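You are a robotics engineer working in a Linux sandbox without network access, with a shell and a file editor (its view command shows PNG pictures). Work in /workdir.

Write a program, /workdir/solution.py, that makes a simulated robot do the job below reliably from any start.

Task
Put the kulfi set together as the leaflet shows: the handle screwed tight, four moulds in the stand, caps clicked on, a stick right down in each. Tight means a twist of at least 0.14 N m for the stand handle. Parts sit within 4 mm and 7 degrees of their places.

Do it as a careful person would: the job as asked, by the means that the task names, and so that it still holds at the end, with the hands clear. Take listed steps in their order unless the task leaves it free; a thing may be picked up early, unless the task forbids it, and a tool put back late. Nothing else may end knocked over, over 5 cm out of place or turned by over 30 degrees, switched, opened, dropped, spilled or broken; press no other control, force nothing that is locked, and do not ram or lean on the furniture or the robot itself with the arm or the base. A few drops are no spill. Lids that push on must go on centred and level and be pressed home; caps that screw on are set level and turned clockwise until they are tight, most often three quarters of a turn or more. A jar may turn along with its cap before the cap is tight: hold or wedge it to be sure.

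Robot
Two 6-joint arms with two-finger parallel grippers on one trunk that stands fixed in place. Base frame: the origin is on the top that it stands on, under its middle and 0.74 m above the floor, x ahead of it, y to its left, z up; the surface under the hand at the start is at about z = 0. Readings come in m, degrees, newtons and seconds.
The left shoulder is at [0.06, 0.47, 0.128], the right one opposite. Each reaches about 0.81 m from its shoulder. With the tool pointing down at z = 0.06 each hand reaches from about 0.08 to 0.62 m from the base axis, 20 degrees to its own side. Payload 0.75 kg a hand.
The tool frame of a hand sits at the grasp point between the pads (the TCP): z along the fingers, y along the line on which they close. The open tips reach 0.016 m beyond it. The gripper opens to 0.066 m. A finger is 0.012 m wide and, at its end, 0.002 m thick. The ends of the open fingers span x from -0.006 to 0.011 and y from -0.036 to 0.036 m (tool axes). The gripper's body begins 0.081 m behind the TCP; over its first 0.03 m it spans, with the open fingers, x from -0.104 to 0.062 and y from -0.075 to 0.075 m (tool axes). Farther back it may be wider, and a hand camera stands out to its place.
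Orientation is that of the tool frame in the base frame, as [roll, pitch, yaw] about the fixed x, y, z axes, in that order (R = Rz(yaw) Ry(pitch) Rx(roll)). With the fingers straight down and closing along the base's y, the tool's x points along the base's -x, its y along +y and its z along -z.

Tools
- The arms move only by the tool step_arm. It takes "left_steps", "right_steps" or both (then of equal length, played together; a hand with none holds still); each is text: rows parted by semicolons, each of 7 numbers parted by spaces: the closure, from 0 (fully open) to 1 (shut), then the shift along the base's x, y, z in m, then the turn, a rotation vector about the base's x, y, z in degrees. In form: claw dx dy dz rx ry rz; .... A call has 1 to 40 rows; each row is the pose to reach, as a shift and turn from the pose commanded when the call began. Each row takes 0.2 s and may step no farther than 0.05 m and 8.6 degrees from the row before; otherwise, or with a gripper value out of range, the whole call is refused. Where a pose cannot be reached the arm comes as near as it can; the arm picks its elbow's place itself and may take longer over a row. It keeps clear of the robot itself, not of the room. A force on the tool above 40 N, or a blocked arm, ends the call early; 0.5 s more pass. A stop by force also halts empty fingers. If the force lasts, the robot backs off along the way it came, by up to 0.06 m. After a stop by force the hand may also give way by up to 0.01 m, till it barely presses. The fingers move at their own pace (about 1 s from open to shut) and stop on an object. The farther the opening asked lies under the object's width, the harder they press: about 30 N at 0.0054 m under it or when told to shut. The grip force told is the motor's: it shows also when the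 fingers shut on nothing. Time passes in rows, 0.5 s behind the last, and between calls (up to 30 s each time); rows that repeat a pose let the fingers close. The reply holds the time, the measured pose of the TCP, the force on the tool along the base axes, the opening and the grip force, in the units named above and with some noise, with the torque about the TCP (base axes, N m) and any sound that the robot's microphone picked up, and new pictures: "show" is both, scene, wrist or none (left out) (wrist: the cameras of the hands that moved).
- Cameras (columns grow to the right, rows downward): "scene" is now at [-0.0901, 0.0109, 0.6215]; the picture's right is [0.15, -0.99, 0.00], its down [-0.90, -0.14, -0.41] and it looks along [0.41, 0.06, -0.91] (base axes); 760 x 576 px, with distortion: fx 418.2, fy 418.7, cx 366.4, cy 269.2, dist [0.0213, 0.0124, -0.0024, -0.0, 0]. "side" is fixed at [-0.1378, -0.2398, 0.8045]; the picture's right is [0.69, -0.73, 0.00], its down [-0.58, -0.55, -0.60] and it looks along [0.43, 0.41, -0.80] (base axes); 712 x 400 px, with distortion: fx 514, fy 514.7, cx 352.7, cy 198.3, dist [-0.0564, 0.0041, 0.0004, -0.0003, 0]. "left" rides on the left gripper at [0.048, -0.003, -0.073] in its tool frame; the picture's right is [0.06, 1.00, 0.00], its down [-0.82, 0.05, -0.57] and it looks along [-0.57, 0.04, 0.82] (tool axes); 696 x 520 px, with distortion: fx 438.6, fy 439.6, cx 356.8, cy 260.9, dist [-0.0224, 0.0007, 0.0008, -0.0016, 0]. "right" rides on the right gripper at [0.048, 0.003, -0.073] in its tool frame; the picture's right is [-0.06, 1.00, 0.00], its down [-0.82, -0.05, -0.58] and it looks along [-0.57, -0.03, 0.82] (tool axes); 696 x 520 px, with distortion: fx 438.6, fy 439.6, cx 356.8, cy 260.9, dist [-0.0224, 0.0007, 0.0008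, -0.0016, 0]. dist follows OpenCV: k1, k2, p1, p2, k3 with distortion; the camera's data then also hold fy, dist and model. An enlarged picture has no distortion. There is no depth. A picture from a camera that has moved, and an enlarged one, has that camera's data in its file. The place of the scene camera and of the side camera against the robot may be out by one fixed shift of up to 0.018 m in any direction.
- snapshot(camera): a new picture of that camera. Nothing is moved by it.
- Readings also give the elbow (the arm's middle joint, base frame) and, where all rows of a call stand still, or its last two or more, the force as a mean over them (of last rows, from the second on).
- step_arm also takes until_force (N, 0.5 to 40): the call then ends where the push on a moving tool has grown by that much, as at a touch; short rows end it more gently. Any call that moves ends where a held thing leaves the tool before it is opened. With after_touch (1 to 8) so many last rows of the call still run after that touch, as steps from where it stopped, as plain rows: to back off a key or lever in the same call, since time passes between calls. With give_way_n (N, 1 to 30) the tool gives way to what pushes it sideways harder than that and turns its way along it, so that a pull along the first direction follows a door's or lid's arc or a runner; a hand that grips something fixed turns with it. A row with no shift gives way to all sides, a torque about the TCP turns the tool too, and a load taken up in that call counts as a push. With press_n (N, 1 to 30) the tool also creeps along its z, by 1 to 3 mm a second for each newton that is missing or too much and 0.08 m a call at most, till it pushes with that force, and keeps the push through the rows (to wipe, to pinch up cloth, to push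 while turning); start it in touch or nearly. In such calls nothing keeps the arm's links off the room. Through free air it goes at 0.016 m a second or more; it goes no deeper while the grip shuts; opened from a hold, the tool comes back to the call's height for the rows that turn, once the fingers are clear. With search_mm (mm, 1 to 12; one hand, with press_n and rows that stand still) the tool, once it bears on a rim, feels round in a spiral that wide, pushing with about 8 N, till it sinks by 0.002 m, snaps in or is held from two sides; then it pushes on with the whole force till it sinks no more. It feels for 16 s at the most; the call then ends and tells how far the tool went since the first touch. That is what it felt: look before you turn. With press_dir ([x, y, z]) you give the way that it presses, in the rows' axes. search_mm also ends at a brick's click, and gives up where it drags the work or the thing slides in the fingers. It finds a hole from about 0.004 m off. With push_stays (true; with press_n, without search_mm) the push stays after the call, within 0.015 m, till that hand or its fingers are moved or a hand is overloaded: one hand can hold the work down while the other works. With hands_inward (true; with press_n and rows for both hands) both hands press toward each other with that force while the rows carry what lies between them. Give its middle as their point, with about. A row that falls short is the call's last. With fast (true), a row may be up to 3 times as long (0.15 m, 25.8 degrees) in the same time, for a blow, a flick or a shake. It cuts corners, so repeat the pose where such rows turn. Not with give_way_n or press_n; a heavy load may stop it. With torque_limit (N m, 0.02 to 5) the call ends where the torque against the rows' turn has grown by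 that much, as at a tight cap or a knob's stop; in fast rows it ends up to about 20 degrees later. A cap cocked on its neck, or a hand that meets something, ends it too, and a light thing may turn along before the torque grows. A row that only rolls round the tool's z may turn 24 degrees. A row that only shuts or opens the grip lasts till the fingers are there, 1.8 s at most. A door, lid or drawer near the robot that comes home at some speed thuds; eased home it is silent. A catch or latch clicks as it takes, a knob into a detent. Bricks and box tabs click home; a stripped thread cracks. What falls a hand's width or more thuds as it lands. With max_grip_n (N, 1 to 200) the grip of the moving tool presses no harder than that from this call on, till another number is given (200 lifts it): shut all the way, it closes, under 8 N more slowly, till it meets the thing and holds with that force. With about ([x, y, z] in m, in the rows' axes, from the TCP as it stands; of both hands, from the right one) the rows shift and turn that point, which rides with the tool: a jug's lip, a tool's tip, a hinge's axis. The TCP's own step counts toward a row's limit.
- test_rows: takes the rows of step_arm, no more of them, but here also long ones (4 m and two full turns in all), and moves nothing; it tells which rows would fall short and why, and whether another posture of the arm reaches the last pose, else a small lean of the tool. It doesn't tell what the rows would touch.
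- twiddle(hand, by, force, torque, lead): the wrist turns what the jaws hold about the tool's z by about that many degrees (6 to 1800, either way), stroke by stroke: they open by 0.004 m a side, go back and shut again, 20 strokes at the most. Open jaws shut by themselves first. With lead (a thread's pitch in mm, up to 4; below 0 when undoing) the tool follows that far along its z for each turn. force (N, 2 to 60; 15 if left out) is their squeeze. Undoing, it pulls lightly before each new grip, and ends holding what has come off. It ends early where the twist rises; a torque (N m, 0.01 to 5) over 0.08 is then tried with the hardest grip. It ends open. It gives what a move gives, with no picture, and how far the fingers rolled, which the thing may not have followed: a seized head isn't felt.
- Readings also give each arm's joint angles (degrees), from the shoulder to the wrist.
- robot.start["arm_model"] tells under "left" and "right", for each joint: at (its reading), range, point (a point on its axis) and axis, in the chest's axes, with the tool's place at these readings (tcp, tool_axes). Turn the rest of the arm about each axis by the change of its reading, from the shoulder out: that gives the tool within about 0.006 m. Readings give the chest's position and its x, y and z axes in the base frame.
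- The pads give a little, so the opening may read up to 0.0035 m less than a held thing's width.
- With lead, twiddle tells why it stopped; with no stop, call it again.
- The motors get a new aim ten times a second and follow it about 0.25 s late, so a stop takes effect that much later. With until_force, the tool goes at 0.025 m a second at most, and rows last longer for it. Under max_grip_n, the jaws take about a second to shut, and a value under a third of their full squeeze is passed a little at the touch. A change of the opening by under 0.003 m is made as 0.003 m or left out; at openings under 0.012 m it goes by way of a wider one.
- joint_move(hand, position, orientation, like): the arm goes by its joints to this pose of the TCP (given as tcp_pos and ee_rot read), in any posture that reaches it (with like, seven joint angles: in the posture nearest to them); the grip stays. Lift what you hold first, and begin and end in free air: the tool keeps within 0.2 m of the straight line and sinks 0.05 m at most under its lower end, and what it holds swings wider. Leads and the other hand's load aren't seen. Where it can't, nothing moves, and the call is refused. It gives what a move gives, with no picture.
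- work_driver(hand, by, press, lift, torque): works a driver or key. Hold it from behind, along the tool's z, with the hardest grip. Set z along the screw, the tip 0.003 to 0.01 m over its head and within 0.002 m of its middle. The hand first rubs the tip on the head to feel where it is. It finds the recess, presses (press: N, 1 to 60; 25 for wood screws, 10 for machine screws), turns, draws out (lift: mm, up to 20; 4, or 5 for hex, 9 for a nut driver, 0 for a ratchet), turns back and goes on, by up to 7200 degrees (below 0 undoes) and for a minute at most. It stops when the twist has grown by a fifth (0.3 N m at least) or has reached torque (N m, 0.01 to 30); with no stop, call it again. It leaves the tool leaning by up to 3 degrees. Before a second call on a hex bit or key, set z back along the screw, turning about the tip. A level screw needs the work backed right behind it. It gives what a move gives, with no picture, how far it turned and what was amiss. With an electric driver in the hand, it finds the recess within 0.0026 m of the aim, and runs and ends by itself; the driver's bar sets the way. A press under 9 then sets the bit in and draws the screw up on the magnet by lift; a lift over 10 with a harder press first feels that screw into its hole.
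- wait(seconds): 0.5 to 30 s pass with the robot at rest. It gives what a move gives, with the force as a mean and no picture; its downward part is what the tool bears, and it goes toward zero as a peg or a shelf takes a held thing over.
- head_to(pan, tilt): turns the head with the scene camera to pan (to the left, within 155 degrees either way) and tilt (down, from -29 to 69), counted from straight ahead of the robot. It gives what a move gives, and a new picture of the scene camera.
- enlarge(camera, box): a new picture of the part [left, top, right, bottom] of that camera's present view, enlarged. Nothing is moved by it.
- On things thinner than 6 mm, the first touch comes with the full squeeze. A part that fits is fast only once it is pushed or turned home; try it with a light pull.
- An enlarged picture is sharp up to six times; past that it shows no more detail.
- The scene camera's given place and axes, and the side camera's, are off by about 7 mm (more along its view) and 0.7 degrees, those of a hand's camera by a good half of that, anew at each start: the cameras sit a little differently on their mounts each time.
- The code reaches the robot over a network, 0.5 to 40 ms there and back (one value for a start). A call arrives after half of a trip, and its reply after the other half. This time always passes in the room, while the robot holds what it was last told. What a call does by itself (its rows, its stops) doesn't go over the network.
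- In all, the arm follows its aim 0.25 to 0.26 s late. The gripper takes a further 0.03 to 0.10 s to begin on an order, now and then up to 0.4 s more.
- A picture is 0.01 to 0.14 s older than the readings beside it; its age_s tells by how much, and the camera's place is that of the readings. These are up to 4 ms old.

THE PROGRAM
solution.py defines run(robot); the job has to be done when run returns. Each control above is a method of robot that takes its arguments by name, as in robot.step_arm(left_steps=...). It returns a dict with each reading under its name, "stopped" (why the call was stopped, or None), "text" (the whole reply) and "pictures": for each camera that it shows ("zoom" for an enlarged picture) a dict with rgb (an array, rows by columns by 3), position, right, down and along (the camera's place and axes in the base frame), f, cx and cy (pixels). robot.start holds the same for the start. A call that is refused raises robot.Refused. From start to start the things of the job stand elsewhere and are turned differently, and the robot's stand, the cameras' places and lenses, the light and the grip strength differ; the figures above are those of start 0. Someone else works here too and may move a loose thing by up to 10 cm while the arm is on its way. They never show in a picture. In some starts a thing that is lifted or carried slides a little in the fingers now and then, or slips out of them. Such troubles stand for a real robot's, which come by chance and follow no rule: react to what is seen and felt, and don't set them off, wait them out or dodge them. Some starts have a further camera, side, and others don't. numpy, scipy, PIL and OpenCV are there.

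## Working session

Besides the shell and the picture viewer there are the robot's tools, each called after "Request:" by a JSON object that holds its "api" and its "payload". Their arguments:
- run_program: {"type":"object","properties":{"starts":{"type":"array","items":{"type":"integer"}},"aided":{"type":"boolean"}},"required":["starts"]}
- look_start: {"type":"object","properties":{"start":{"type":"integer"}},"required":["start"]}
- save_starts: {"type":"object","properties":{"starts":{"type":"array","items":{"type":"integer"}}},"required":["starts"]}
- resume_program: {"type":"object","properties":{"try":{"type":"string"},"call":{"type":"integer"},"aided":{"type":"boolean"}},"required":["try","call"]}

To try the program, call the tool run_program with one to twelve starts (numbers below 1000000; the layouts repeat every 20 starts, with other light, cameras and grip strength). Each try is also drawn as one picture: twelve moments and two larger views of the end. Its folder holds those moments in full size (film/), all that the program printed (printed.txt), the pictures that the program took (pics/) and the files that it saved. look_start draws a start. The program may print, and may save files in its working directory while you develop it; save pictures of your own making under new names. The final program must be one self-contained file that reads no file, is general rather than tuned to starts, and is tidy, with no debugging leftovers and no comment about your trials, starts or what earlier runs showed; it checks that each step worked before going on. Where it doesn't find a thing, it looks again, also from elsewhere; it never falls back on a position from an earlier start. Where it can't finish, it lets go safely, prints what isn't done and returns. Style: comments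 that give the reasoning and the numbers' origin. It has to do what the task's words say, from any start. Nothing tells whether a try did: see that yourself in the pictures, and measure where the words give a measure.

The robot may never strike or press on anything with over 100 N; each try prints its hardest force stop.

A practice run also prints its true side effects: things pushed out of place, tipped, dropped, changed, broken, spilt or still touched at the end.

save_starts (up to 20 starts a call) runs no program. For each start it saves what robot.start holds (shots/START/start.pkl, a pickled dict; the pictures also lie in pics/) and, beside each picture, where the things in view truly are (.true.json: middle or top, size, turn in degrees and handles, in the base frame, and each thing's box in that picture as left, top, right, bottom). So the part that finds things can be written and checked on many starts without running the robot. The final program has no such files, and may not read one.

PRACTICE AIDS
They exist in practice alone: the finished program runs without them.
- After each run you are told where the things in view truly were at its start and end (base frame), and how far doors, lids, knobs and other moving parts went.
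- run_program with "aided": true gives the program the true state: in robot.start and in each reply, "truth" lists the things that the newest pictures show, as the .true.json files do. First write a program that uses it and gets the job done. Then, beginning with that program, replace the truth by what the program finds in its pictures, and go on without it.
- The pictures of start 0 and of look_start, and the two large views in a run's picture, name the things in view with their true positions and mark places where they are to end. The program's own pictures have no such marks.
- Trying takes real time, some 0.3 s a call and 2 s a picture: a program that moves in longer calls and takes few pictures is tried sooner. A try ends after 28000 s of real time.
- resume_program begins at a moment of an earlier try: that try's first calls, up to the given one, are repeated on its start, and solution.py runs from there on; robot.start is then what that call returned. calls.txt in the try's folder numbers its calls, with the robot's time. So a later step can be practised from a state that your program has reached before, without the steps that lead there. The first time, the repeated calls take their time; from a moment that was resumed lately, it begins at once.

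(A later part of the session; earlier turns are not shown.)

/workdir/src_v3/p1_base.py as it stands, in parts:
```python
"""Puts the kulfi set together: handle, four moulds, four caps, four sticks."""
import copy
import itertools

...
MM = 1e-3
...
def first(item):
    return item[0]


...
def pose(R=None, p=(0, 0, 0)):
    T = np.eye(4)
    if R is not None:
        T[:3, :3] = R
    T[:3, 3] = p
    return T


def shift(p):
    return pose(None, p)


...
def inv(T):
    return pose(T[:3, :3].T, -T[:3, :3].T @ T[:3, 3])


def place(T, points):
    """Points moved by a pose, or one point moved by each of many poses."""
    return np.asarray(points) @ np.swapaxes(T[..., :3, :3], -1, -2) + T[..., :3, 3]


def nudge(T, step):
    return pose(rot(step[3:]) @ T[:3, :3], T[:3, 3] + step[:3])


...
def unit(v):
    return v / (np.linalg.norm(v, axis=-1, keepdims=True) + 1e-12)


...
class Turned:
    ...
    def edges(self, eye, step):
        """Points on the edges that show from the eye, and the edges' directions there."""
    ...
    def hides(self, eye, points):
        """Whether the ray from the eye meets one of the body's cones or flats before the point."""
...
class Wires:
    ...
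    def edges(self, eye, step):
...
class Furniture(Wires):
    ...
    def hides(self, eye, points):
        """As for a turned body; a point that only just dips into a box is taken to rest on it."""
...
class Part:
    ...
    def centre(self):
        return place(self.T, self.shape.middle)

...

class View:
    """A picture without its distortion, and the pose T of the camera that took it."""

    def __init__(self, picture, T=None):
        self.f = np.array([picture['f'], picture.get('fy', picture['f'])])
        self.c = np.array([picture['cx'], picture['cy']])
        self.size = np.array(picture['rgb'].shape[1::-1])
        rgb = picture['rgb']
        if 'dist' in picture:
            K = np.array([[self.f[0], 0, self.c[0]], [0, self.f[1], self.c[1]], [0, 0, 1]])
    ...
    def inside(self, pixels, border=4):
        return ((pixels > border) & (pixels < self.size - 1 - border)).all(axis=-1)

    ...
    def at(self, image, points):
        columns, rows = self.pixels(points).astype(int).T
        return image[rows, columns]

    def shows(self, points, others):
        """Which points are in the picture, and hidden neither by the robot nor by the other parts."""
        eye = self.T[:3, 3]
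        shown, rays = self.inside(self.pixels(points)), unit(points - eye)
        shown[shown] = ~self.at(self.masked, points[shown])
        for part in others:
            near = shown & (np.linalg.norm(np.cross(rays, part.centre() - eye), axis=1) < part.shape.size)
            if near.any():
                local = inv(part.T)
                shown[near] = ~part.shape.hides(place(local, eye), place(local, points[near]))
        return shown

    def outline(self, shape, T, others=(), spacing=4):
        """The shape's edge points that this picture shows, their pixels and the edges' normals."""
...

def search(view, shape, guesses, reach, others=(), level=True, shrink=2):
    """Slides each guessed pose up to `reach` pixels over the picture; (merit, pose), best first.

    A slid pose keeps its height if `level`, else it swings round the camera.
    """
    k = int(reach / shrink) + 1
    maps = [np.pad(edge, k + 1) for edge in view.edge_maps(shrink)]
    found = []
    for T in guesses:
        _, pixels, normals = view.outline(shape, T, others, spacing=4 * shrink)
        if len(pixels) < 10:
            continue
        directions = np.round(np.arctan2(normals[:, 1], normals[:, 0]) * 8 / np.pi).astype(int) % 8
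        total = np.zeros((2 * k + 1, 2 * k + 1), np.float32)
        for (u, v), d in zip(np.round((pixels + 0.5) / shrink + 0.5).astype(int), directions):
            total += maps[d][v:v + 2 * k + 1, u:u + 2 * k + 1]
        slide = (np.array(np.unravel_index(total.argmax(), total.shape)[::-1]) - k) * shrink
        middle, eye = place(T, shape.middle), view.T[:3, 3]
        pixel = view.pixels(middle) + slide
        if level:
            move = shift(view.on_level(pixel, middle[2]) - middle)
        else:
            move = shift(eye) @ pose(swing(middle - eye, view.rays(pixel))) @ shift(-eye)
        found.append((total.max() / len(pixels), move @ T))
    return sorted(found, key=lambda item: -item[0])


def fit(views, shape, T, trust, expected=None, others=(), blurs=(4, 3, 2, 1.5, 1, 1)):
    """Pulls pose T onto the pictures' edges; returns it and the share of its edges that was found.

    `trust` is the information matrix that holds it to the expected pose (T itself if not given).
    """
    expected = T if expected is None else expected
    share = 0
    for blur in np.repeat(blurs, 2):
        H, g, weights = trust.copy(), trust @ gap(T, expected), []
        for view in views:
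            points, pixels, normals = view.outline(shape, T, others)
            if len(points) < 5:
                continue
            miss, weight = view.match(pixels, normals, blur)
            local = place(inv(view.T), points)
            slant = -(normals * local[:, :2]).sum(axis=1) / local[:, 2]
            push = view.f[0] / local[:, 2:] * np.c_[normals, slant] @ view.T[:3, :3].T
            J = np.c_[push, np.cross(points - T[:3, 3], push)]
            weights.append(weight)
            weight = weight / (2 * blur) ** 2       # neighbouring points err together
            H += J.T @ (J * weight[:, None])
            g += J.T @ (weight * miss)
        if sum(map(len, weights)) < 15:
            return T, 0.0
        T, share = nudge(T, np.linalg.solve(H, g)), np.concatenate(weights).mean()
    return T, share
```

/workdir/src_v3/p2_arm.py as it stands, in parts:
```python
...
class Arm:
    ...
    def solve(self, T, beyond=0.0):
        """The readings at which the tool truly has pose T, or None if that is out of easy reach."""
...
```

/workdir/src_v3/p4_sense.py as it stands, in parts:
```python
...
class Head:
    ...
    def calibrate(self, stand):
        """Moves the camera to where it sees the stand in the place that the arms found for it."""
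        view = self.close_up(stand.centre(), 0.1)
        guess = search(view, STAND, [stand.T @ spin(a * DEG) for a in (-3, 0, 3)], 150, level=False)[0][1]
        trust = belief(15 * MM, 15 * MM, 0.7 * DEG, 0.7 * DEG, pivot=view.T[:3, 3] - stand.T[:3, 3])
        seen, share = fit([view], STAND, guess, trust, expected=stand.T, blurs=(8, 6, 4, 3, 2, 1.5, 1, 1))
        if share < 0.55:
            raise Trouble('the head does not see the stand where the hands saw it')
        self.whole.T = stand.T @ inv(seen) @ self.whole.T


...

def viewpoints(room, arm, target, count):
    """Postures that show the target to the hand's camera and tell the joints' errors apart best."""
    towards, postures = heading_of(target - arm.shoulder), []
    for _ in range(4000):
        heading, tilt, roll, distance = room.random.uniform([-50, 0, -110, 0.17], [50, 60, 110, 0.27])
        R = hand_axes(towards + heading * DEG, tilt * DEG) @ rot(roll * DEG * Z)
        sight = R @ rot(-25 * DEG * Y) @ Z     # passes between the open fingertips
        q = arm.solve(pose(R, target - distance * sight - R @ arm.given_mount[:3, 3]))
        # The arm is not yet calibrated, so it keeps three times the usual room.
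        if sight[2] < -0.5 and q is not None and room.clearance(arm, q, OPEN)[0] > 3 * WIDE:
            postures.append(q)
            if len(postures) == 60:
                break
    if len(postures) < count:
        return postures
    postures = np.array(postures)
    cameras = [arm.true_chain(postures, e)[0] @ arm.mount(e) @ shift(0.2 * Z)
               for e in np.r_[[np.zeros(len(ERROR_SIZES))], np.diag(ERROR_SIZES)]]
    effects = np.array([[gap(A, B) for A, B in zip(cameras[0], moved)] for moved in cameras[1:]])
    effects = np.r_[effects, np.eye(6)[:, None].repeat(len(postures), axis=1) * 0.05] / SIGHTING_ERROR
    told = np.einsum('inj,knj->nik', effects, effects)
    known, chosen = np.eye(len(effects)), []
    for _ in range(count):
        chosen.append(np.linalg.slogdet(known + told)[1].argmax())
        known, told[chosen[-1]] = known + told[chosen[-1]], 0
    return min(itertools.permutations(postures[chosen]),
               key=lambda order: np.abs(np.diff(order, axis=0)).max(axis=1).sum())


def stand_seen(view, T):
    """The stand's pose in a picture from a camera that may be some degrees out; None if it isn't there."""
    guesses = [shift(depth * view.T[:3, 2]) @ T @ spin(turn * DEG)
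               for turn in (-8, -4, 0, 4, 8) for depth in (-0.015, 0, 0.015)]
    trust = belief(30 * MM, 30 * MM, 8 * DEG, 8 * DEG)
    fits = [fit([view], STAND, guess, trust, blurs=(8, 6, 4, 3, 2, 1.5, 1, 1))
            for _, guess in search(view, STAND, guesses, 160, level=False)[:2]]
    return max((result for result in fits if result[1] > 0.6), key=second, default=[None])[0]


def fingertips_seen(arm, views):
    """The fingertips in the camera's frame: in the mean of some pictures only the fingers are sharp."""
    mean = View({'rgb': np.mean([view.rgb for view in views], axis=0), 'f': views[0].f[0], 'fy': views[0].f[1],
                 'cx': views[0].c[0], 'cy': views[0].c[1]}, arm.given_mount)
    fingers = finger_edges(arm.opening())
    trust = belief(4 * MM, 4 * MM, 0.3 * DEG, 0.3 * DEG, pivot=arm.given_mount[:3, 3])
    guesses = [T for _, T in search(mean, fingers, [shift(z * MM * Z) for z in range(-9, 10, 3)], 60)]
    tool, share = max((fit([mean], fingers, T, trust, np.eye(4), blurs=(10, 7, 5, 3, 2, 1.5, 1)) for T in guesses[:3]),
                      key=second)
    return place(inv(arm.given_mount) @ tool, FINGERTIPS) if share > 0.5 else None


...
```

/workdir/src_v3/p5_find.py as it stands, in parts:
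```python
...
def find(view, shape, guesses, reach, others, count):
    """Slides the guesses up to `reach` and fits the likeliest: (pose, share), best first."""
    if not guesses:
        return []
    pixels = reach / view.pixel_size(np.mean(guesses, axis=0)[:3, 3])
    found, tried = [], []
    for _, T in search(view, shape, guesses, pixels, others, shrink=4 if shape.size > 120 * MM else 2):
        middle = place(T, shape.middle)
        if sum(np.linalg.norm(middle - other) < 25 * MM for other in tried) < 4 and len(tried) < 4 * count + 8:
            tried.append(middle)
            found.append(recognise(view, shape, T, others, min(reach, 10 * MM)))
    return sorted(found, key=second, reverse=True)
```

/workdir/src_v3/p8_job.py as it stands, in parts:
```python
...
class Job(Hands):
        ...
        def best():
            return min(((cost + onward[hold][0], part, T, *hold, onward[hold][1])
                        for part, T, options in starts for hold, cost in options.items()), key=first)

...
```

```bash
cd /workdir/runs && grep -nE "DROP|TROUBLE|examined|seek .*stray|rejected|searched" 023_start131/log.txt | cut -c1-260 | tail -42 | head -30; echo; grep -nE "DROP|TROUBLE|examined|seek .*stray|rejected|searched mould" 023_start127/log.txt | cut -c1-260 | tail -22
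```

```text
2:[11 12s] searched leaflet 0.81 (523.5,-112.8,8.4) z(28.6,-0.3,0.87) 0.81 (523.6,-112.7,8.2) z(28.6,-0.3,0.87) 0.81 (523.4,-112.8,8.3) z(28.6,-0.3,0.87) 0.81 (530.2,-113.7,4.7) z(27.8,-0.3,0.87) 0.60 (527.6,-13.4,6.0) z(28.9,-0.1,0.86) 0.60 (527.1,-12.8,6.9) 
5:[11 12s] searched cap tray 0.79 (370.8,-282.3,-1.8) z(0.1,0.2,1.00) 0.78 (370.7,-282.2,-2.0) z(-0.1,0.0,1.00) 0.78 (371.3,-282.8,-2.7) z(-0.0,0.2,1.00) 0.65 (386.2,-281.7,-1.0) z(1.2,-1.1,1.00) 0.53 (433.0,-282.1,-0.5) z(1.1,-0.9,1.00) 0.49 (438.8,-281.9,2.6
8:[11 12s] searched mould tray 0.76 (362.3,156.1,-0.5) z(0.5,0.8,1.00) 0.76 (362.2,156.2,-0.4) z(0.6,0.7,1.00) 0.73 (362.7,156.6,-3.2) z(-0.2,0.7,1.00) 0.71 (352.2,157.1,-0.8) z(-0.4,0.9,1.00) 0.38 (366.6,223.5,-0.2) z(0.5,0.2,1.00) 0.37 (367.5,223.9,-0.2) z(0
11:[11 12s] searched stand 0.81 (369.7,-70.9,-0.2) z(-0.1,0.2,1.00) 0.81 (369.6,-70.9,-0.1) z(-0.1,0.2,1.00) 0.81 (369.6,-70.9,-0.1) z(-0.1,0.2,1.00) 0.81 (369.7,-70.9,-0.2) z(-0.2,0.2,1.00) 0.45 (354.2,-93.6,1.4) z(2.0,1.9,1.00) 0.44 (347.6,-85.3,-1.0) z(0.4,
13:[11 12s] searched handle 0.77 (468.4,-346.1,4.3) z(-0.2,0.0,1.00) 0.63 (473.1,-349.1,9.9) z(48.0,-31.1,0.04) 0.54 (479.7,-350.2,9.6) z(46.3,-33.6,0.03) 0.44 (582.6,-408.0,8.2) z(-54.2,18.1,0.07) 0.43 (584.7,-408.6,8.0) z(-54.2,18.1,0.06) 0.42 (488.3,-377.6,
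21:[11 12s] searched cap 0.82 (276.1,-210.5,4.2) z(-0.7,0.3,1.00) 0.80 (338.4,-265.7,4.3) z(-1.3,1.1,1.00) 0.79 (400.1,-210.3,4.9) z(-1.8,0.7,1.00) 0.78 (462.7,-265.6,4.5) z(-1.4,0.7,1.00) 0.58 (264.2,-203.5,26.8) z(49.7,-28.4,-0.03) 0.57 (263.7,-203.8,27.5) z
35:[66 124s] searched leaflet 0.82 (518.4,-98.3,7.2) z(28.7,-0.4,0.87) 0.81 (518.6,-98.0,6.9) z(28.7,-0.5,0.87) 0.81 (518.6,-98.0,6.9) z(28.7,-0.5,0.87) 0.81 (525.4,-99.0,3.2) z(27.8,-0.5,0.87) 0.60 (522.9,1.3,4.8) z(28.8,-0.3,0.86) 0.60 (522.3,1.9,5.9) z(29.8
38:[66 124s] searched cap tray 0.79 (365.1,-266.8,-2.6) z(0.2,0.1,1.00) 0.79 (364.7,-266.5,-2.1) z(0.2,0.0,1.00) 0.76 (365.6,-267.5,-4.2) z(-0.4,0.3,1.00) 0.54 (420.8,-264.6,0.8) z(1.1,-1.5,1.00) 0.53 (365.3,-261.5,3.0) z(-2.1,-1.9,1.00) 0.50 (446.9,-265.8,0.4
41:[66 124s] searched mould tray 0.76 (356.2,170.9,0.6) z(0.6,0.9,1.00) 0.76 (356.7,170.9,-0.1) z(0.5,0.9,1.00) 0.75 (355.0,171.6,-2.4) z(-1.3,0.9,1.00) 0.71 (350.6,170.6,1.5) z(-0.1,2.4,1.00) 0.50 (317.4,174.4,-1.1) z(-0.3,1.8,1.00) 0.41 (345.5,119.9,-0.7) z(
45:[66 124s] searched handle 0.77 (461.9,-330.5,4.1) z(-0.3,-0.0,1.00) 0.63 (466.0,-333.2,10.1) z(48.1,-31.1,0.04) 0.55 (557.8,-391.0,11.5) z(-48.9,29.8,0.01) 0.50 (489.6,-347.2,9.8) z(47.3,-32.2,0.04) 0.48 (560.2,-402.7,10.7) z(-43.1,37.7,0.02) 0.48 (482.6,-3
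53:[66 124s] searched cap 0.82 (270.6,-195.2,3.9) z(-0.7,0.2,1.00) 0.80 (332.6,-250.3,3.9) z(-1.1,1.0,1.00) 0.79 (394.3,-195.0,4.6) z(-1.7,0.6,1.00) 0.78 (456.5,-250.2,4.2) z(-1.2,0.6,1.00) 0.78 (456.4,-250.2,4.2) z(-1.2,0.6,1.00) 0.58 (266.0,-192.5,25.2) z(0.
321:[539 920s] DROP stick (408.9,-307.6,130.1) z(-0.6,0.4,1.00)
322:[541 923s] TROUBLE drill
335:[551 931s] searched stick 0.87 (268.3,-330.2,3.8) z(-0.1,-0.0,1.00) 0.89 (313.1,-330.1,4.6) z(-0.7,-1.2,1.00) 0.87 (355.2,-327.6,4.4) z(-0.6,-1.0,1.00) 0.89 (313.2,-330.1,4.5) z(-0.7,-1.2,1.00) 0.88 (268.3,-330.2,3.7) z(-0.1,-0.0,1.00) 0.87 (355.3,-327.5,4
336:[551 931s] seek stick (527.2,-350.1,5.4) z(-40.2,24.0,0.58) None stray
339:[556 959s] examined stick 0.81 (527.2,-350.1,5.4) z(-40.2,24.0,0.58) (517.0,-345.0,9.2) z(-40.8,24.7,0.55) [ 0.469  -0.3159  0.0467]
348:[572 1001s] TROUBLE the fingers closed to 0 mm on the stick
369:[596 1056s] TROUBLE the fingers closed to 0 mm on the stick
390:[619 1103s] TROUBLE the fingers closed to 0 mm on the stick
411:[641 1150s] TROUBLE the fingers closed to 0 mm on the stick
432:[664 1196s] TROUBLE the fingers closed to 0 mm on the stick
453:[686 1240s] TROUBLE the fingers closed to 0 mm on the stick
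475:[711 1288s] TROUBLE the fingers closed to 0 mm on the stick
495:[729 1326s] TROUBLE the right hand cannot get at the stick
515:[746 1361s] TROUBLE the right hand cannot get at the stick

8:[11 13s] searched mould tray 0.77 (365.9,297.5,0.5) z(-0.0,0.4,1.00) 0.77 (366.5,297.9,0.0) z(0.1,0.6,1.00) 0.77 (367.5,298.1,-1.5) z(-0.2,0.4,1.00) 0.75 (356.7,297.5,0.7) z(-1.2,0.8,1.00) 0.42 (365.9,354.8,-1.0) z(-0.2,1.5,1.00) 0.42 (366.5,349.7,1.8) z(-0.
41:[66 125s] searched mould tray 0.78 (357.6,287.0,-0.1) z(0.8,0.7,1.00) 0.78 (357.8,287.1,-0.3) z(0.7,0.7,1.00) 0.76 (359.2,287.6,-2.8) z(0.4,0.3,1.00) 0.64 (353.2,284.8,0.7) z(0.4,1.5,1.00) 0.62 (337.1,287.4,-0.4) z(2.1,1.8,1.00) 0.51 (310.9,285.0,-0.7) z(-0
184:[318 558s] TROUBLE the mould is not where it was
197:[327 566s] searched mould 0.72 (251.5,60.0,76.9) z(36.8,15.8,-0.72) 0.70 (310.6,118.2,11.9) z(6.2,-56.6,0.11) 0.68 (355.6,54.8,51.6) z(-49.0,18.7,-0.40) 0.66 (151.8,62.6,49.7) z(39.8,-36.1,-0.35) 0.63 (292.6,80.1,7.9) z(-18.8,-28.1,0.81) 0.63 (332.3,82.7,8
198:[327 566s] seek mould (251.5,60.0,76.9) z(36.8,15.8,-0.72) None stray
211:[332 584s] examined mould 0.52 (251.5,60.0,76.9) z(36.8,15.8,-0.72) (254.9,40.8,62.7) z(41.5,36.0,-0.28) [0.2867 0.0684 0.0502]
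213:[333 584s] TROUBLE what looked like a mould is none
226:[342 594s] searched mould 0.69 (311.1,118.3,12.0) z(5.9,-56.7,0.11) 0.69 (251.4,59.9,77.0) z(36.9,16.3,-0.71) 0.68 (355.4,54.1,51.4) z(-48.5,20.1,-0.40) 0.61 (228.2,16.0,8.1) z(-33.0,-3.2,0.82) 0.61 (292.5,81.1,8.2) z(-18.4,-28.8,0.80) 0.61 (189.1,1.6,11.7
227:[342 594s] seek mould (311.1,118.3,12.0) z(5.9,-56.7,0.11) None stray
240:[347 611s] examined mould 0.57 (311.1,118.3,12.0) z(5.9,-56.7,0.11) (313.2,108.6,9.4) z(-18.2,-39.7,0.65) [0.2992 0.0781 0.0378]
245:[351 634s] TROUBLE the mould is not where it was
258:[360 642s] searched mould 0.74 (316.6,101.4,9.0) z(-20.9,-38.3,0.65) 0.72 (165.0,70.2,11.2) z(33.4,-46.0,0.12) 0.71 (251.4,59.9,76.8) z(36.8,16.6,-0.71) 0.68 (355.1,53.5,51.3) z(-48.3,21.0,-0.40) 0.66 (311.2,118.2,12.2) z(5.8,-56.7,0.11) 0.63 (292.6,80.2,8
259:[360 642s] rejected mould (316.6,101.4,9.0) z(-20.9,-38.3,0.65)
260:[360 642s] seek mould (165.0,70.2,11.2) z(33.4,-46.0,0.12) None stray
273:[365 663s] examined mould 0.78 (165.0,70.2,11.2) z(33.4,-46.0,0.12) (163.7,68.8,11.5) z(36.1,-43.9,0.13) [0.1914 0.0351 0.0173]
```

```bash
cd /workdir/runs && grep -nE "DROP|TROUBLE|examined|seek .*stray|rejected|searched handle|truth " 023_start128/log.txt | sed -E "s/truth .*\('handle'/truth ('handle'/" | cut -c1-300 | sed -n 4,26p; ls 023_start128/ck* | head -5; ls 023_start127/ck* | tail -6;  ls 023_start131/ck* | sort -V | tail -14; grep -nE "truth " 023_start131/log.txt | tail -3 | cut -c1-700
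```

```text
70:[78 163s] DROP handle (347.6,-280.4,119.6) z(0.3,0.1,1.00)
71:[80 166s] TROUBLE drill
72:[81 166s] truth ('handle', [357, -273, 65], 7, -88.0), ('tray', [248, -219, 18], 0, -86.0), ('leaflet', [513, -124, 133], 0, -91.0)] [0.0659, 0.0]
81:[90 171s] searched handle 0.72 (340.7,-277.8,9.5) z(50.6,-26.8,0.04) 0.60 (341.7,-281.5,94.4) z(35.1,21.7,-0.69) 0.58 (474.8,-323.8,8.5) z(-45.5,24.7,0.43) 0.57 (336.1,-278.4,94.0) z(39.0,14.3,-0.69) 0.57 (418.1,-315.7,6.4) z(-18.6,31.3,0.77) 0.56 (432.3,-323.6,6.3) z(-31.3,19.8,0.76)
82:[90 171s] seek handle (340.7,-277.8,9.5) z(50.6,-26.8,0.04) None stray
98:[91 171s] vs truth stand[-3, -4, -1] mould[0, -2, -1] stick[-6, -2, -1] mould[-1, -3, -1] stick[-6, -3, -1] mould[0, -4, -1] stick[-6, -2, -1] mould[0, -4, -1] stick[-6, -4, 0] cap[-5, -2, 0] cap[-5, -3, 0] cap[-5, -4, 1] cap[-6, -4, 1] handle[37, -33, -53] {'leaflet': 1, 'cap tray': 1, 'mould tr
100:[95 186s] examined handle 0.59 (340.7,-277.8,9.5) z(50.6,-26.8,0.04) (339.9,-277.5,8.6) z(50.5,-26.6,0.08) [ 0.3932 -0.3056  0.0137]
101:[96 186s] truth ('handle', [357, -273, 65], 7, -88.0), ('tray', [248, -219, 18], 0, -86.0), ('leaflet', [513, -124, 133], 0, -91.0)] [0.0659, 0.0]
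104:[96 186s] TROUBLE no hand can bring a handle to the stand
105:[97 186s] truth ('handle', [357, -273, 65], 7, -88.0), ('tray', [248, -219, 18], 0, -86.0), ('leaflet', [513, -124, 133], 0, -91.0)] [0.0659, 0.0]
130:[106 201s] vs truth stand[-3, -4, -1] mould[0, -3, -1] stick[-6, -2, -1] mould[-1, -3, -1] stick[-6, -3, -1] mould[1, -4, -1] stick[-6, -2, -1] mould[0, -4, -1] stick[-6, -4, 0] cap[-5, -2, 0] cap[-5, -3, 0] cap[-5, -4, 0] cap[-6, -4, 1] handle[38, -33, -51] {'leaflet': 1, 'cap tray': 1, 'mould 
134:[109 218s] TROUBLE the handle is not where it was
135:[110 218s] truth ('handle', [357, -273, 65], 7, -88.0), ('tray', [248, -219, 18], 0, -86.0), ('leaflet', [513, -124, 133], 0, -91.0)] [0.0659, 0.026]
144:[118 222s] rejected handle (341.4,-278.3,8.2) z(50.6,-26.4,0.09)
145:[118 222s] searched handle 0.80 (341.4,-278.3,8.2) z(50.6,-26.4,0.09)
146:[118 222s] rejected handle (341.4,-278.3,8.2) z(50.6,-26.4,0.09)
162:[119 222s] vs truth stand[-3, -4, -1] mould[0, -2, -1] stick[-6, -2, -1] mould[-1, -3, -1] stick[-6, -3, -1] mould[1, -3, -1] stick[-6, -2, -1] mould[0, -4, -1] stick[-6, -4, 0] cap[-4, -2, 0] cap[-5, -3, 0] cap[-5, -4, 0] cap[-6, -4, 1] handleNone {'leaflet': 1, 'cap tray': 1, 'mould tray': 1, 
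165:[121 233s] searched handle 0.63 (371.4,89.8,95.2) z(-9.0,40.1,-0.70) 0.62 (355.2,190.4,10.8) z(5.5,-37.7,0.75) 0.58 (370.7,113.7,94.3) z(-10.0,40.6,-0.68) 0.57 (390.6,70.5,96.3) z(-21.1,35.2,-0.70) 0.40 (358.1,170.4,6.5) z(12.4,-34.2,0.77)
166:[121 233s] rejected handle (371.4,89.8,95.2) z(-9.0,40.1,-0.70)
167:[121 233s] rejected handle (355.2,190.4,10.8) z(5.5,-37.7,0.75)
169:[123 243s] searched handle
171:[127 257s] searched handle 0.47 (286.3,227.0,99.0) z(-31.0,-25.2,-0.72) 0.44 (249.5,173.8,13.6) z(-19.9,53.7,0.04) 0.41 (253.6,173.2,12.3) z(-18.5,48.4,0.43)
173:[131 276s] searched handle 0.58 (228.5,-87.2,99.9) z(-10.1,-38.8,-0.71) 0.42 (208.8,-187.3,11.2) z(-0.6,51.3,0.44) 0.40 (58.2,-20.4,95.1) z(12.8,38.6,-0.70) 0.34 (30.6,-20.2,54.9) z(50.9,-17.2,-0.35) 0.28 (19.9,-9.2,95.1) z(25.4,-31.2,-0.71) 0.26 (71.9,0.6,95.0) z(6.9,-40.2,-0.70)
023_start128/ck_106.pkl
023_start128/ck_119.pkl
023_start128/ck_178.pkl
023_start128/ck_191.pkl
023_start128/ck_247.pkl
023_start127/ck_402.pkl
023_start127/ck_423.pkl
023_start127/ck_438.pkl
023_start127/ck_460.pkl
023_start127/ck_67.pkl
023_start127/ck_87.pkl
023_start131/ck_476.pkl
023_start131/ck_503.pkl
023_start131/ck_519.pkl
023_start131/ck_528.pkl
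023_start131/ck_552.pkl
023_start131/ck_557.pkl
023_start131/ck_583.pkl
023_start131/ck_607.pkl
023_start131/ck_630.pkl
023_start131/ck_652.pkl
023_start131/ck_675.pkl
023_start131/ck_697.pkl
023_start131/ck_722.pkl
023_start131/ck_739.pkl
496:[730 1326s] truth [('stand', [355, -65, 32], 0, 171.0), ('mould', [326, -22, 48], 0, 170.0), ('stick', [265, -330, 72], 0, -90.0), ('mould', [396, -35, 48], 0, 149.0), ('stick', [310, -332, 72], 1, -90.0), ('mould', [384, -107, 48], 0, 8.0), ('stick', [353, -330, 72], 2, -90.0), ('mould', [313, -94, 48], 0, -56.0), ('stick', [459, -313, 12], 86, 65.0), ('cap', [396, -35, 93], 0, -148.0), ('cap', [326, -22, 93], 0, -58.0), ('cap', [313, -94, 93], 0, 159.0), ('cap', [384, -107, 93], 0, 51.0), ('handle', [355, -65, 115], 0, 121.0), ('tray', [360, -265, 18], 0, -90.0), ('leaflet', [613, -99, 133], 0, -91.0)] [0.027, 0.0211]
509:[739 1334s] vs truth stand[3, 0, -1] mould[3, -2, 0] stick[3, 0, -1] mould[4, -1, 0] stick[2, 0, 0] mould[4, 0, 0] stick[2, 1, 0] mould[3, -1, 0] stick[25, -11, 27] cap[4, -1, 0] cap[3, -2, 0] cap[3, -1, 0] cap[4, 0, 0] handle[3, 0, -1] {'leaflet': 1, 'cap tray': 1, 'mould tray': 1, 'stand': 1, 'handle': 1, 'mould': 4, 'cap': 4, 'stick': 4}
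516:[747 1361s] truth [('stand', [355, -65, 32], 0, 171.0), ('mould', [326, -22, 48], 0, 170.0), ('stick', [265, -330, 72], 0, -90.0), ('mould', [396, -35, 48], 0, 149.0), ('stick', [310, -332, 72], 1, -90.0), ('mould', [384, -107, 48], 0, 8.0), ('stick', [353, -330, 72], 2, -90.0), ('mould', [313, -94, 48], 0, -56.0), ('stick', [459, -313, 12], 86, 65.0), ('cap', [396, -35, 93], 0, -148.0), ('cap', [326, -22, 93], 0, -58.0), ('cap', [313, -94, 93], 0, 159.0), ('cap', [384, -107, 93], 0, 51.0), ('handle', [355, -65, 115], 0, 121.0), ('tray', [360, -265, 18], 0, -90.0), ('leaflet', [613, -99, 133], 0, -91.0)] [0.027, 0.0211]
```

```bash
cd /workdir && python - <<'E'
import re
def sub(path, pairs):
    s = open(path).read()
    for a, b in pairs:
        assert s.count(a) == 1, (path, s.count(a), a)
        s = s.replace(a, b)
    open(path, 'w').write(s)
open('dev/ed.py','w').write('''def sub(path, pairs):
    s = open(path).read()
    for a, b in pairs:
        assert s.count(a) == 1, (path, s.count(a), a)
        s = s.replace(a, b)
    open(path, 'w').write(s)
''')
sub('src/p1_base.py', [
('import copy\n', 'import collections\nimport copy\n'),
('''        eye = self.T[:3, 3]
        shown, rays = self.inside(self.pixels(points)), unit(points - eye)
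        shown[shown] = ~self.at(self.masked, points[shown])
        for part in others:
            near = shown & (np.linalg.norm(np.cross(rays, part.centre() - eye), axis=1) < part.shape.size)
            if near.any():
                local = inv(part.T)
                shown[near] = ~part.shape.hides(place(local, eye), place(local, points[near]))
        return shown
''', '''        shown = self.inside(self.pixels(points))
        shown[shown] = ~self.at(self.masked, points[shown])
        shown[shown] = in_sight(self.T[:3, 3], points[shown], others)
        return shown
'''),
('''class View:
''', '''def in_sight(eye, points, parts):
    """Which of the points none of the parts hides from the eye."""
    shown, rays = np.ones(len(points), bool), unit(points - eye)
    for part in parts:
        near = shown & (np.linalg.norm(np.cross(rays, part.centre() - eye), axis=1) < part.shape.size)
        if near.any():
            local = inv(part.T)
            shown[near] = ~part.shape.hides(place(local, eye), place(local, points[near]))
    return shown


class View:
'''),
('''def search(view, shape, guesses, reach, others=(), level=True, shrink=2):
    """Slides each guessed pose up to `reach` pixels over the picture; (merit, pose), best first.
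''', '''def slide(view, shape, guesses, reach, others=(), level=True, shrink=2):
    """Slides each guessed pose up to `reach` pixels to where it meets the most edges: merit and pose.
'''),
('''    found = []
    for T in guesses:
        _, pixels, normals = view.outline(shape, T, others, spacing=4 * shrink)
        if len(pixels) < 10:
            continue
''', '''    for T in guesses:
        _, pixels, normals = view.outline(shape, T, others, spacing=4 * shrink)
        if len(pixels) < 10:
            yield 0, T
            continue
'''),
('''        slide = (np.array(np.unravel_index(total.argmax(), total.shape)[::-1]) - k) * shrink
        middle, eye = place(T, shape.middle), view.T[:3, 3]
        pixel = view.pixels(middle) + slide
''', '''        middle, eye = place(T, shape.middle), view.T[:3, 3]
        pixel = view.pixels(middle) + (np.array(np.unravel_index(total.argmax(), total.shape)[::-1]) - k) * shrink
'''),
('''        found.append((total.max() / len(pixels), move @ T))
    return sorted(found, key=lambda item: -item[0])
''', '''        yield total.max() / np.sqrt(len(pixels)), move @ T     # what chance gives grows with the root


def search(*arguments, **options):
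    """The slid poses, the best first."""
    return [T for _, T in sorted(slide(*arguments, **options), key=first, reverse=True)]


# A fitted pose, the share of its edge points that were found, and the number of these points.
Fit = collections.namedtuple('Fit', 'T share count')


def evidence(found):
    """Edge points found beyond the 45 % that chance gives, so a large fit beats a small, lucky one."""
    return (found.share - 0.45) * found.count
'''),
('''    """Pulls pose T onto the pictures' edges; returns it and the share of its edges that was found.
''', '''    """Pulls pose T onto the pictures' edges.
'''),
('''    share = 0
    for blur in np.repeat''', '''    for blur in np.repeat'''),
('''            return T, 0.0
        T, share = nudge(T, np.linalg.solve(H, g)), np.concatenate(weights).mean()
    return T, share
''', '''            return Fit(T, 0.0, 0)
        T, weights = nudge(T, np.linalg.solve(H, g)), np.concatenate(weights)
    return Fit(T, weights.mean(), len(weights))
'''),
])
sub('src/p4_sense.py', [
('150, level=False)[0][1]', '150, level=False)[0]'),
('seen, share = fit(', 'seen, share, _ = fit('),
('for _, guess in search(', 'for guess in search('),
('''    return max((result for result in fits if result[1] > 0.6), key=second, default=[None])[0]
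''', '''    T, share, _ = max(fits, key=evidence)
    return T if share > 0.6 else None
'''),
('''    guesses = [T for _, T in search(mean, fingers, [shift(z * MM * Z) for z in range(-9, 10, 3)], 60)]
    tool, share = max((fit([mean], fingers, T, trust, np.eye(4), blurs=(10, 7, 5, 3, 2, 1.5, 1)) for T in guesses[:3]),
                      key=second)
''', '''    guesses = search(mean, fingers, [shift(z * MM * Z) for z in range(-9, 10, 3)], 60)[:3]
    tool, share, _ = max((fit([mean], fingers, T, trust, np.eye(4), blurs=(10, 7, 5, 3, 2, 1.5, 1))
                          for T in guesses), key=evidence)
'''),
('''def viewpoints(room, arm, target, count):
    """Postures that show the target to the hand's camera and tell the joints' errors apart best."""
''', '''def viewpoints(room, arm, target):
    """Postures that show the target to the hand's camera from all sides."""
'''),
('''        # The arm is not yet calibrated, so it keeps three times the usual room.
''', '''        # The arm may not be calibrated yet, so it keeps three times the usual room.
'''),
('''    if len(postures) < count:
        return postures
    postures = np.array(postures)
''', '''    return np.array(postures)


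def most_telling(arm, postures, count):
    """The postures that tell the joints' errors apart best, in the order of the shortest way."""
    if len(postures) < count:
        return postures
'''),
])
sub('src/p5_find.py', [
('fits the likeliest: (pose, share), best first.', 'fits the likeliest; the best comes first.'),
('for _, T in search(', 'for T in search('),
('return sorted(found, key=second, reverse=True)', 'return sorted(found, key=evidence, reverse=True)'),
])
E
grep -n "fit(\|recognise(\|search(\|find(\|viewpoints(" src/p6* src/p7* src/p8*; sed -n 11,22p src/p1_base.py
```

```text
src/p6_cell.py:17:    return fit([view], shape, T, belief(10 * MM, 0.01 * MM, 0.01 * DEG, 5 * DEG), others=others, blurs=(3, 2, 1.5))[0]
src/p6_cell.py:87:        hinted = [found for guesses in hints for found in find(view, shape, guesses, 4 * MM, others, 1)[:1]]
src/p6_cell.py:100:            return find(view, shape, [shift(spot) @ T for spot in coarse for T in LIES[kind]], 4 * GRID, others, 1)
src/p6_cell.py:115:        return [(T, share) for T, share in find(view, shape, guesses, 2 * GRID, others, missing)
src/p6_cell.py:131:                T, share = recognise(view, part.shape, part.T, room.besides(part), 2 * MM)
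src/p6_cell.py:179:            for q in viewpoints(room, arm, spot, 1):
src/p6_cell.py:191:        for q in viewpoints(room, arm, middle, 2):
src/p6_cell.py:200:        likeliest = [T for view in views[1:] for _, T in search(view, shape, guesses, 14, others, level=False)[:5]]
src/p6_cell.py:202:        T, share = max((fit(views, shape, T, trust, others=others, blurs=(8, 6, 4, 3, 2, 1.5))
src/p6_cell.py:215:        T, share = recognise(view, shape, room.stand.T, held)
src/p6_cell.py:234:                for q in viewpoints(room, arm, stand.centre(), 7):
src/p7_hands.py:79:        slid = search(view, part.shape, [part.T @ spin(turn * DEG) for turn in turns], 50, others)
src/p7_hands.py:80:        T, share = max((fit([view], part.shape, T, trust, others=others, blurs=(8, 6, 4, 3, 2, 1.5, 1))
src/p7_hands.py:168:        fits = [fit([view], part.shape, expected, trust, blurs=blurs) for blurs in ((3, 2, 1.5), (12, 8, 6, 4, 3, 2, 1.5))]
src/p7_hands.py:175:                tried = [fit([view], part.shape, T, trust, blurs=(8, 6, 4, 3, 2, 1.5)) for T in slid]
src/p8_job.py:212:        T, share = fit([view], CAP, cap.T, belief(4 * MM, 0.1 * MM, 1 * DEG, 1 * DEG), others=room.besides(cap), blurs=blurs)
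src/p8_job.py:220:        T, share = max((fit([view], STICK, T, trust, part.T, room.besides(part), blurs) for T in turned),
src/p8_job.py:260:        stays, comes = (recognise(view, MOULD, T, others, 2 * MM)[1] for T in (mould.T, cap.T @ inv(home) @ mould.T))
from scipy.spatial.transform import Rotation

MM = 1e-3
DEG = np.pi / 180
X, Y, Z = np.eye(3)


class Trouble(Exception):
    """A step did not work out: the scene has to be looked at afresh."""


def first(item):
```

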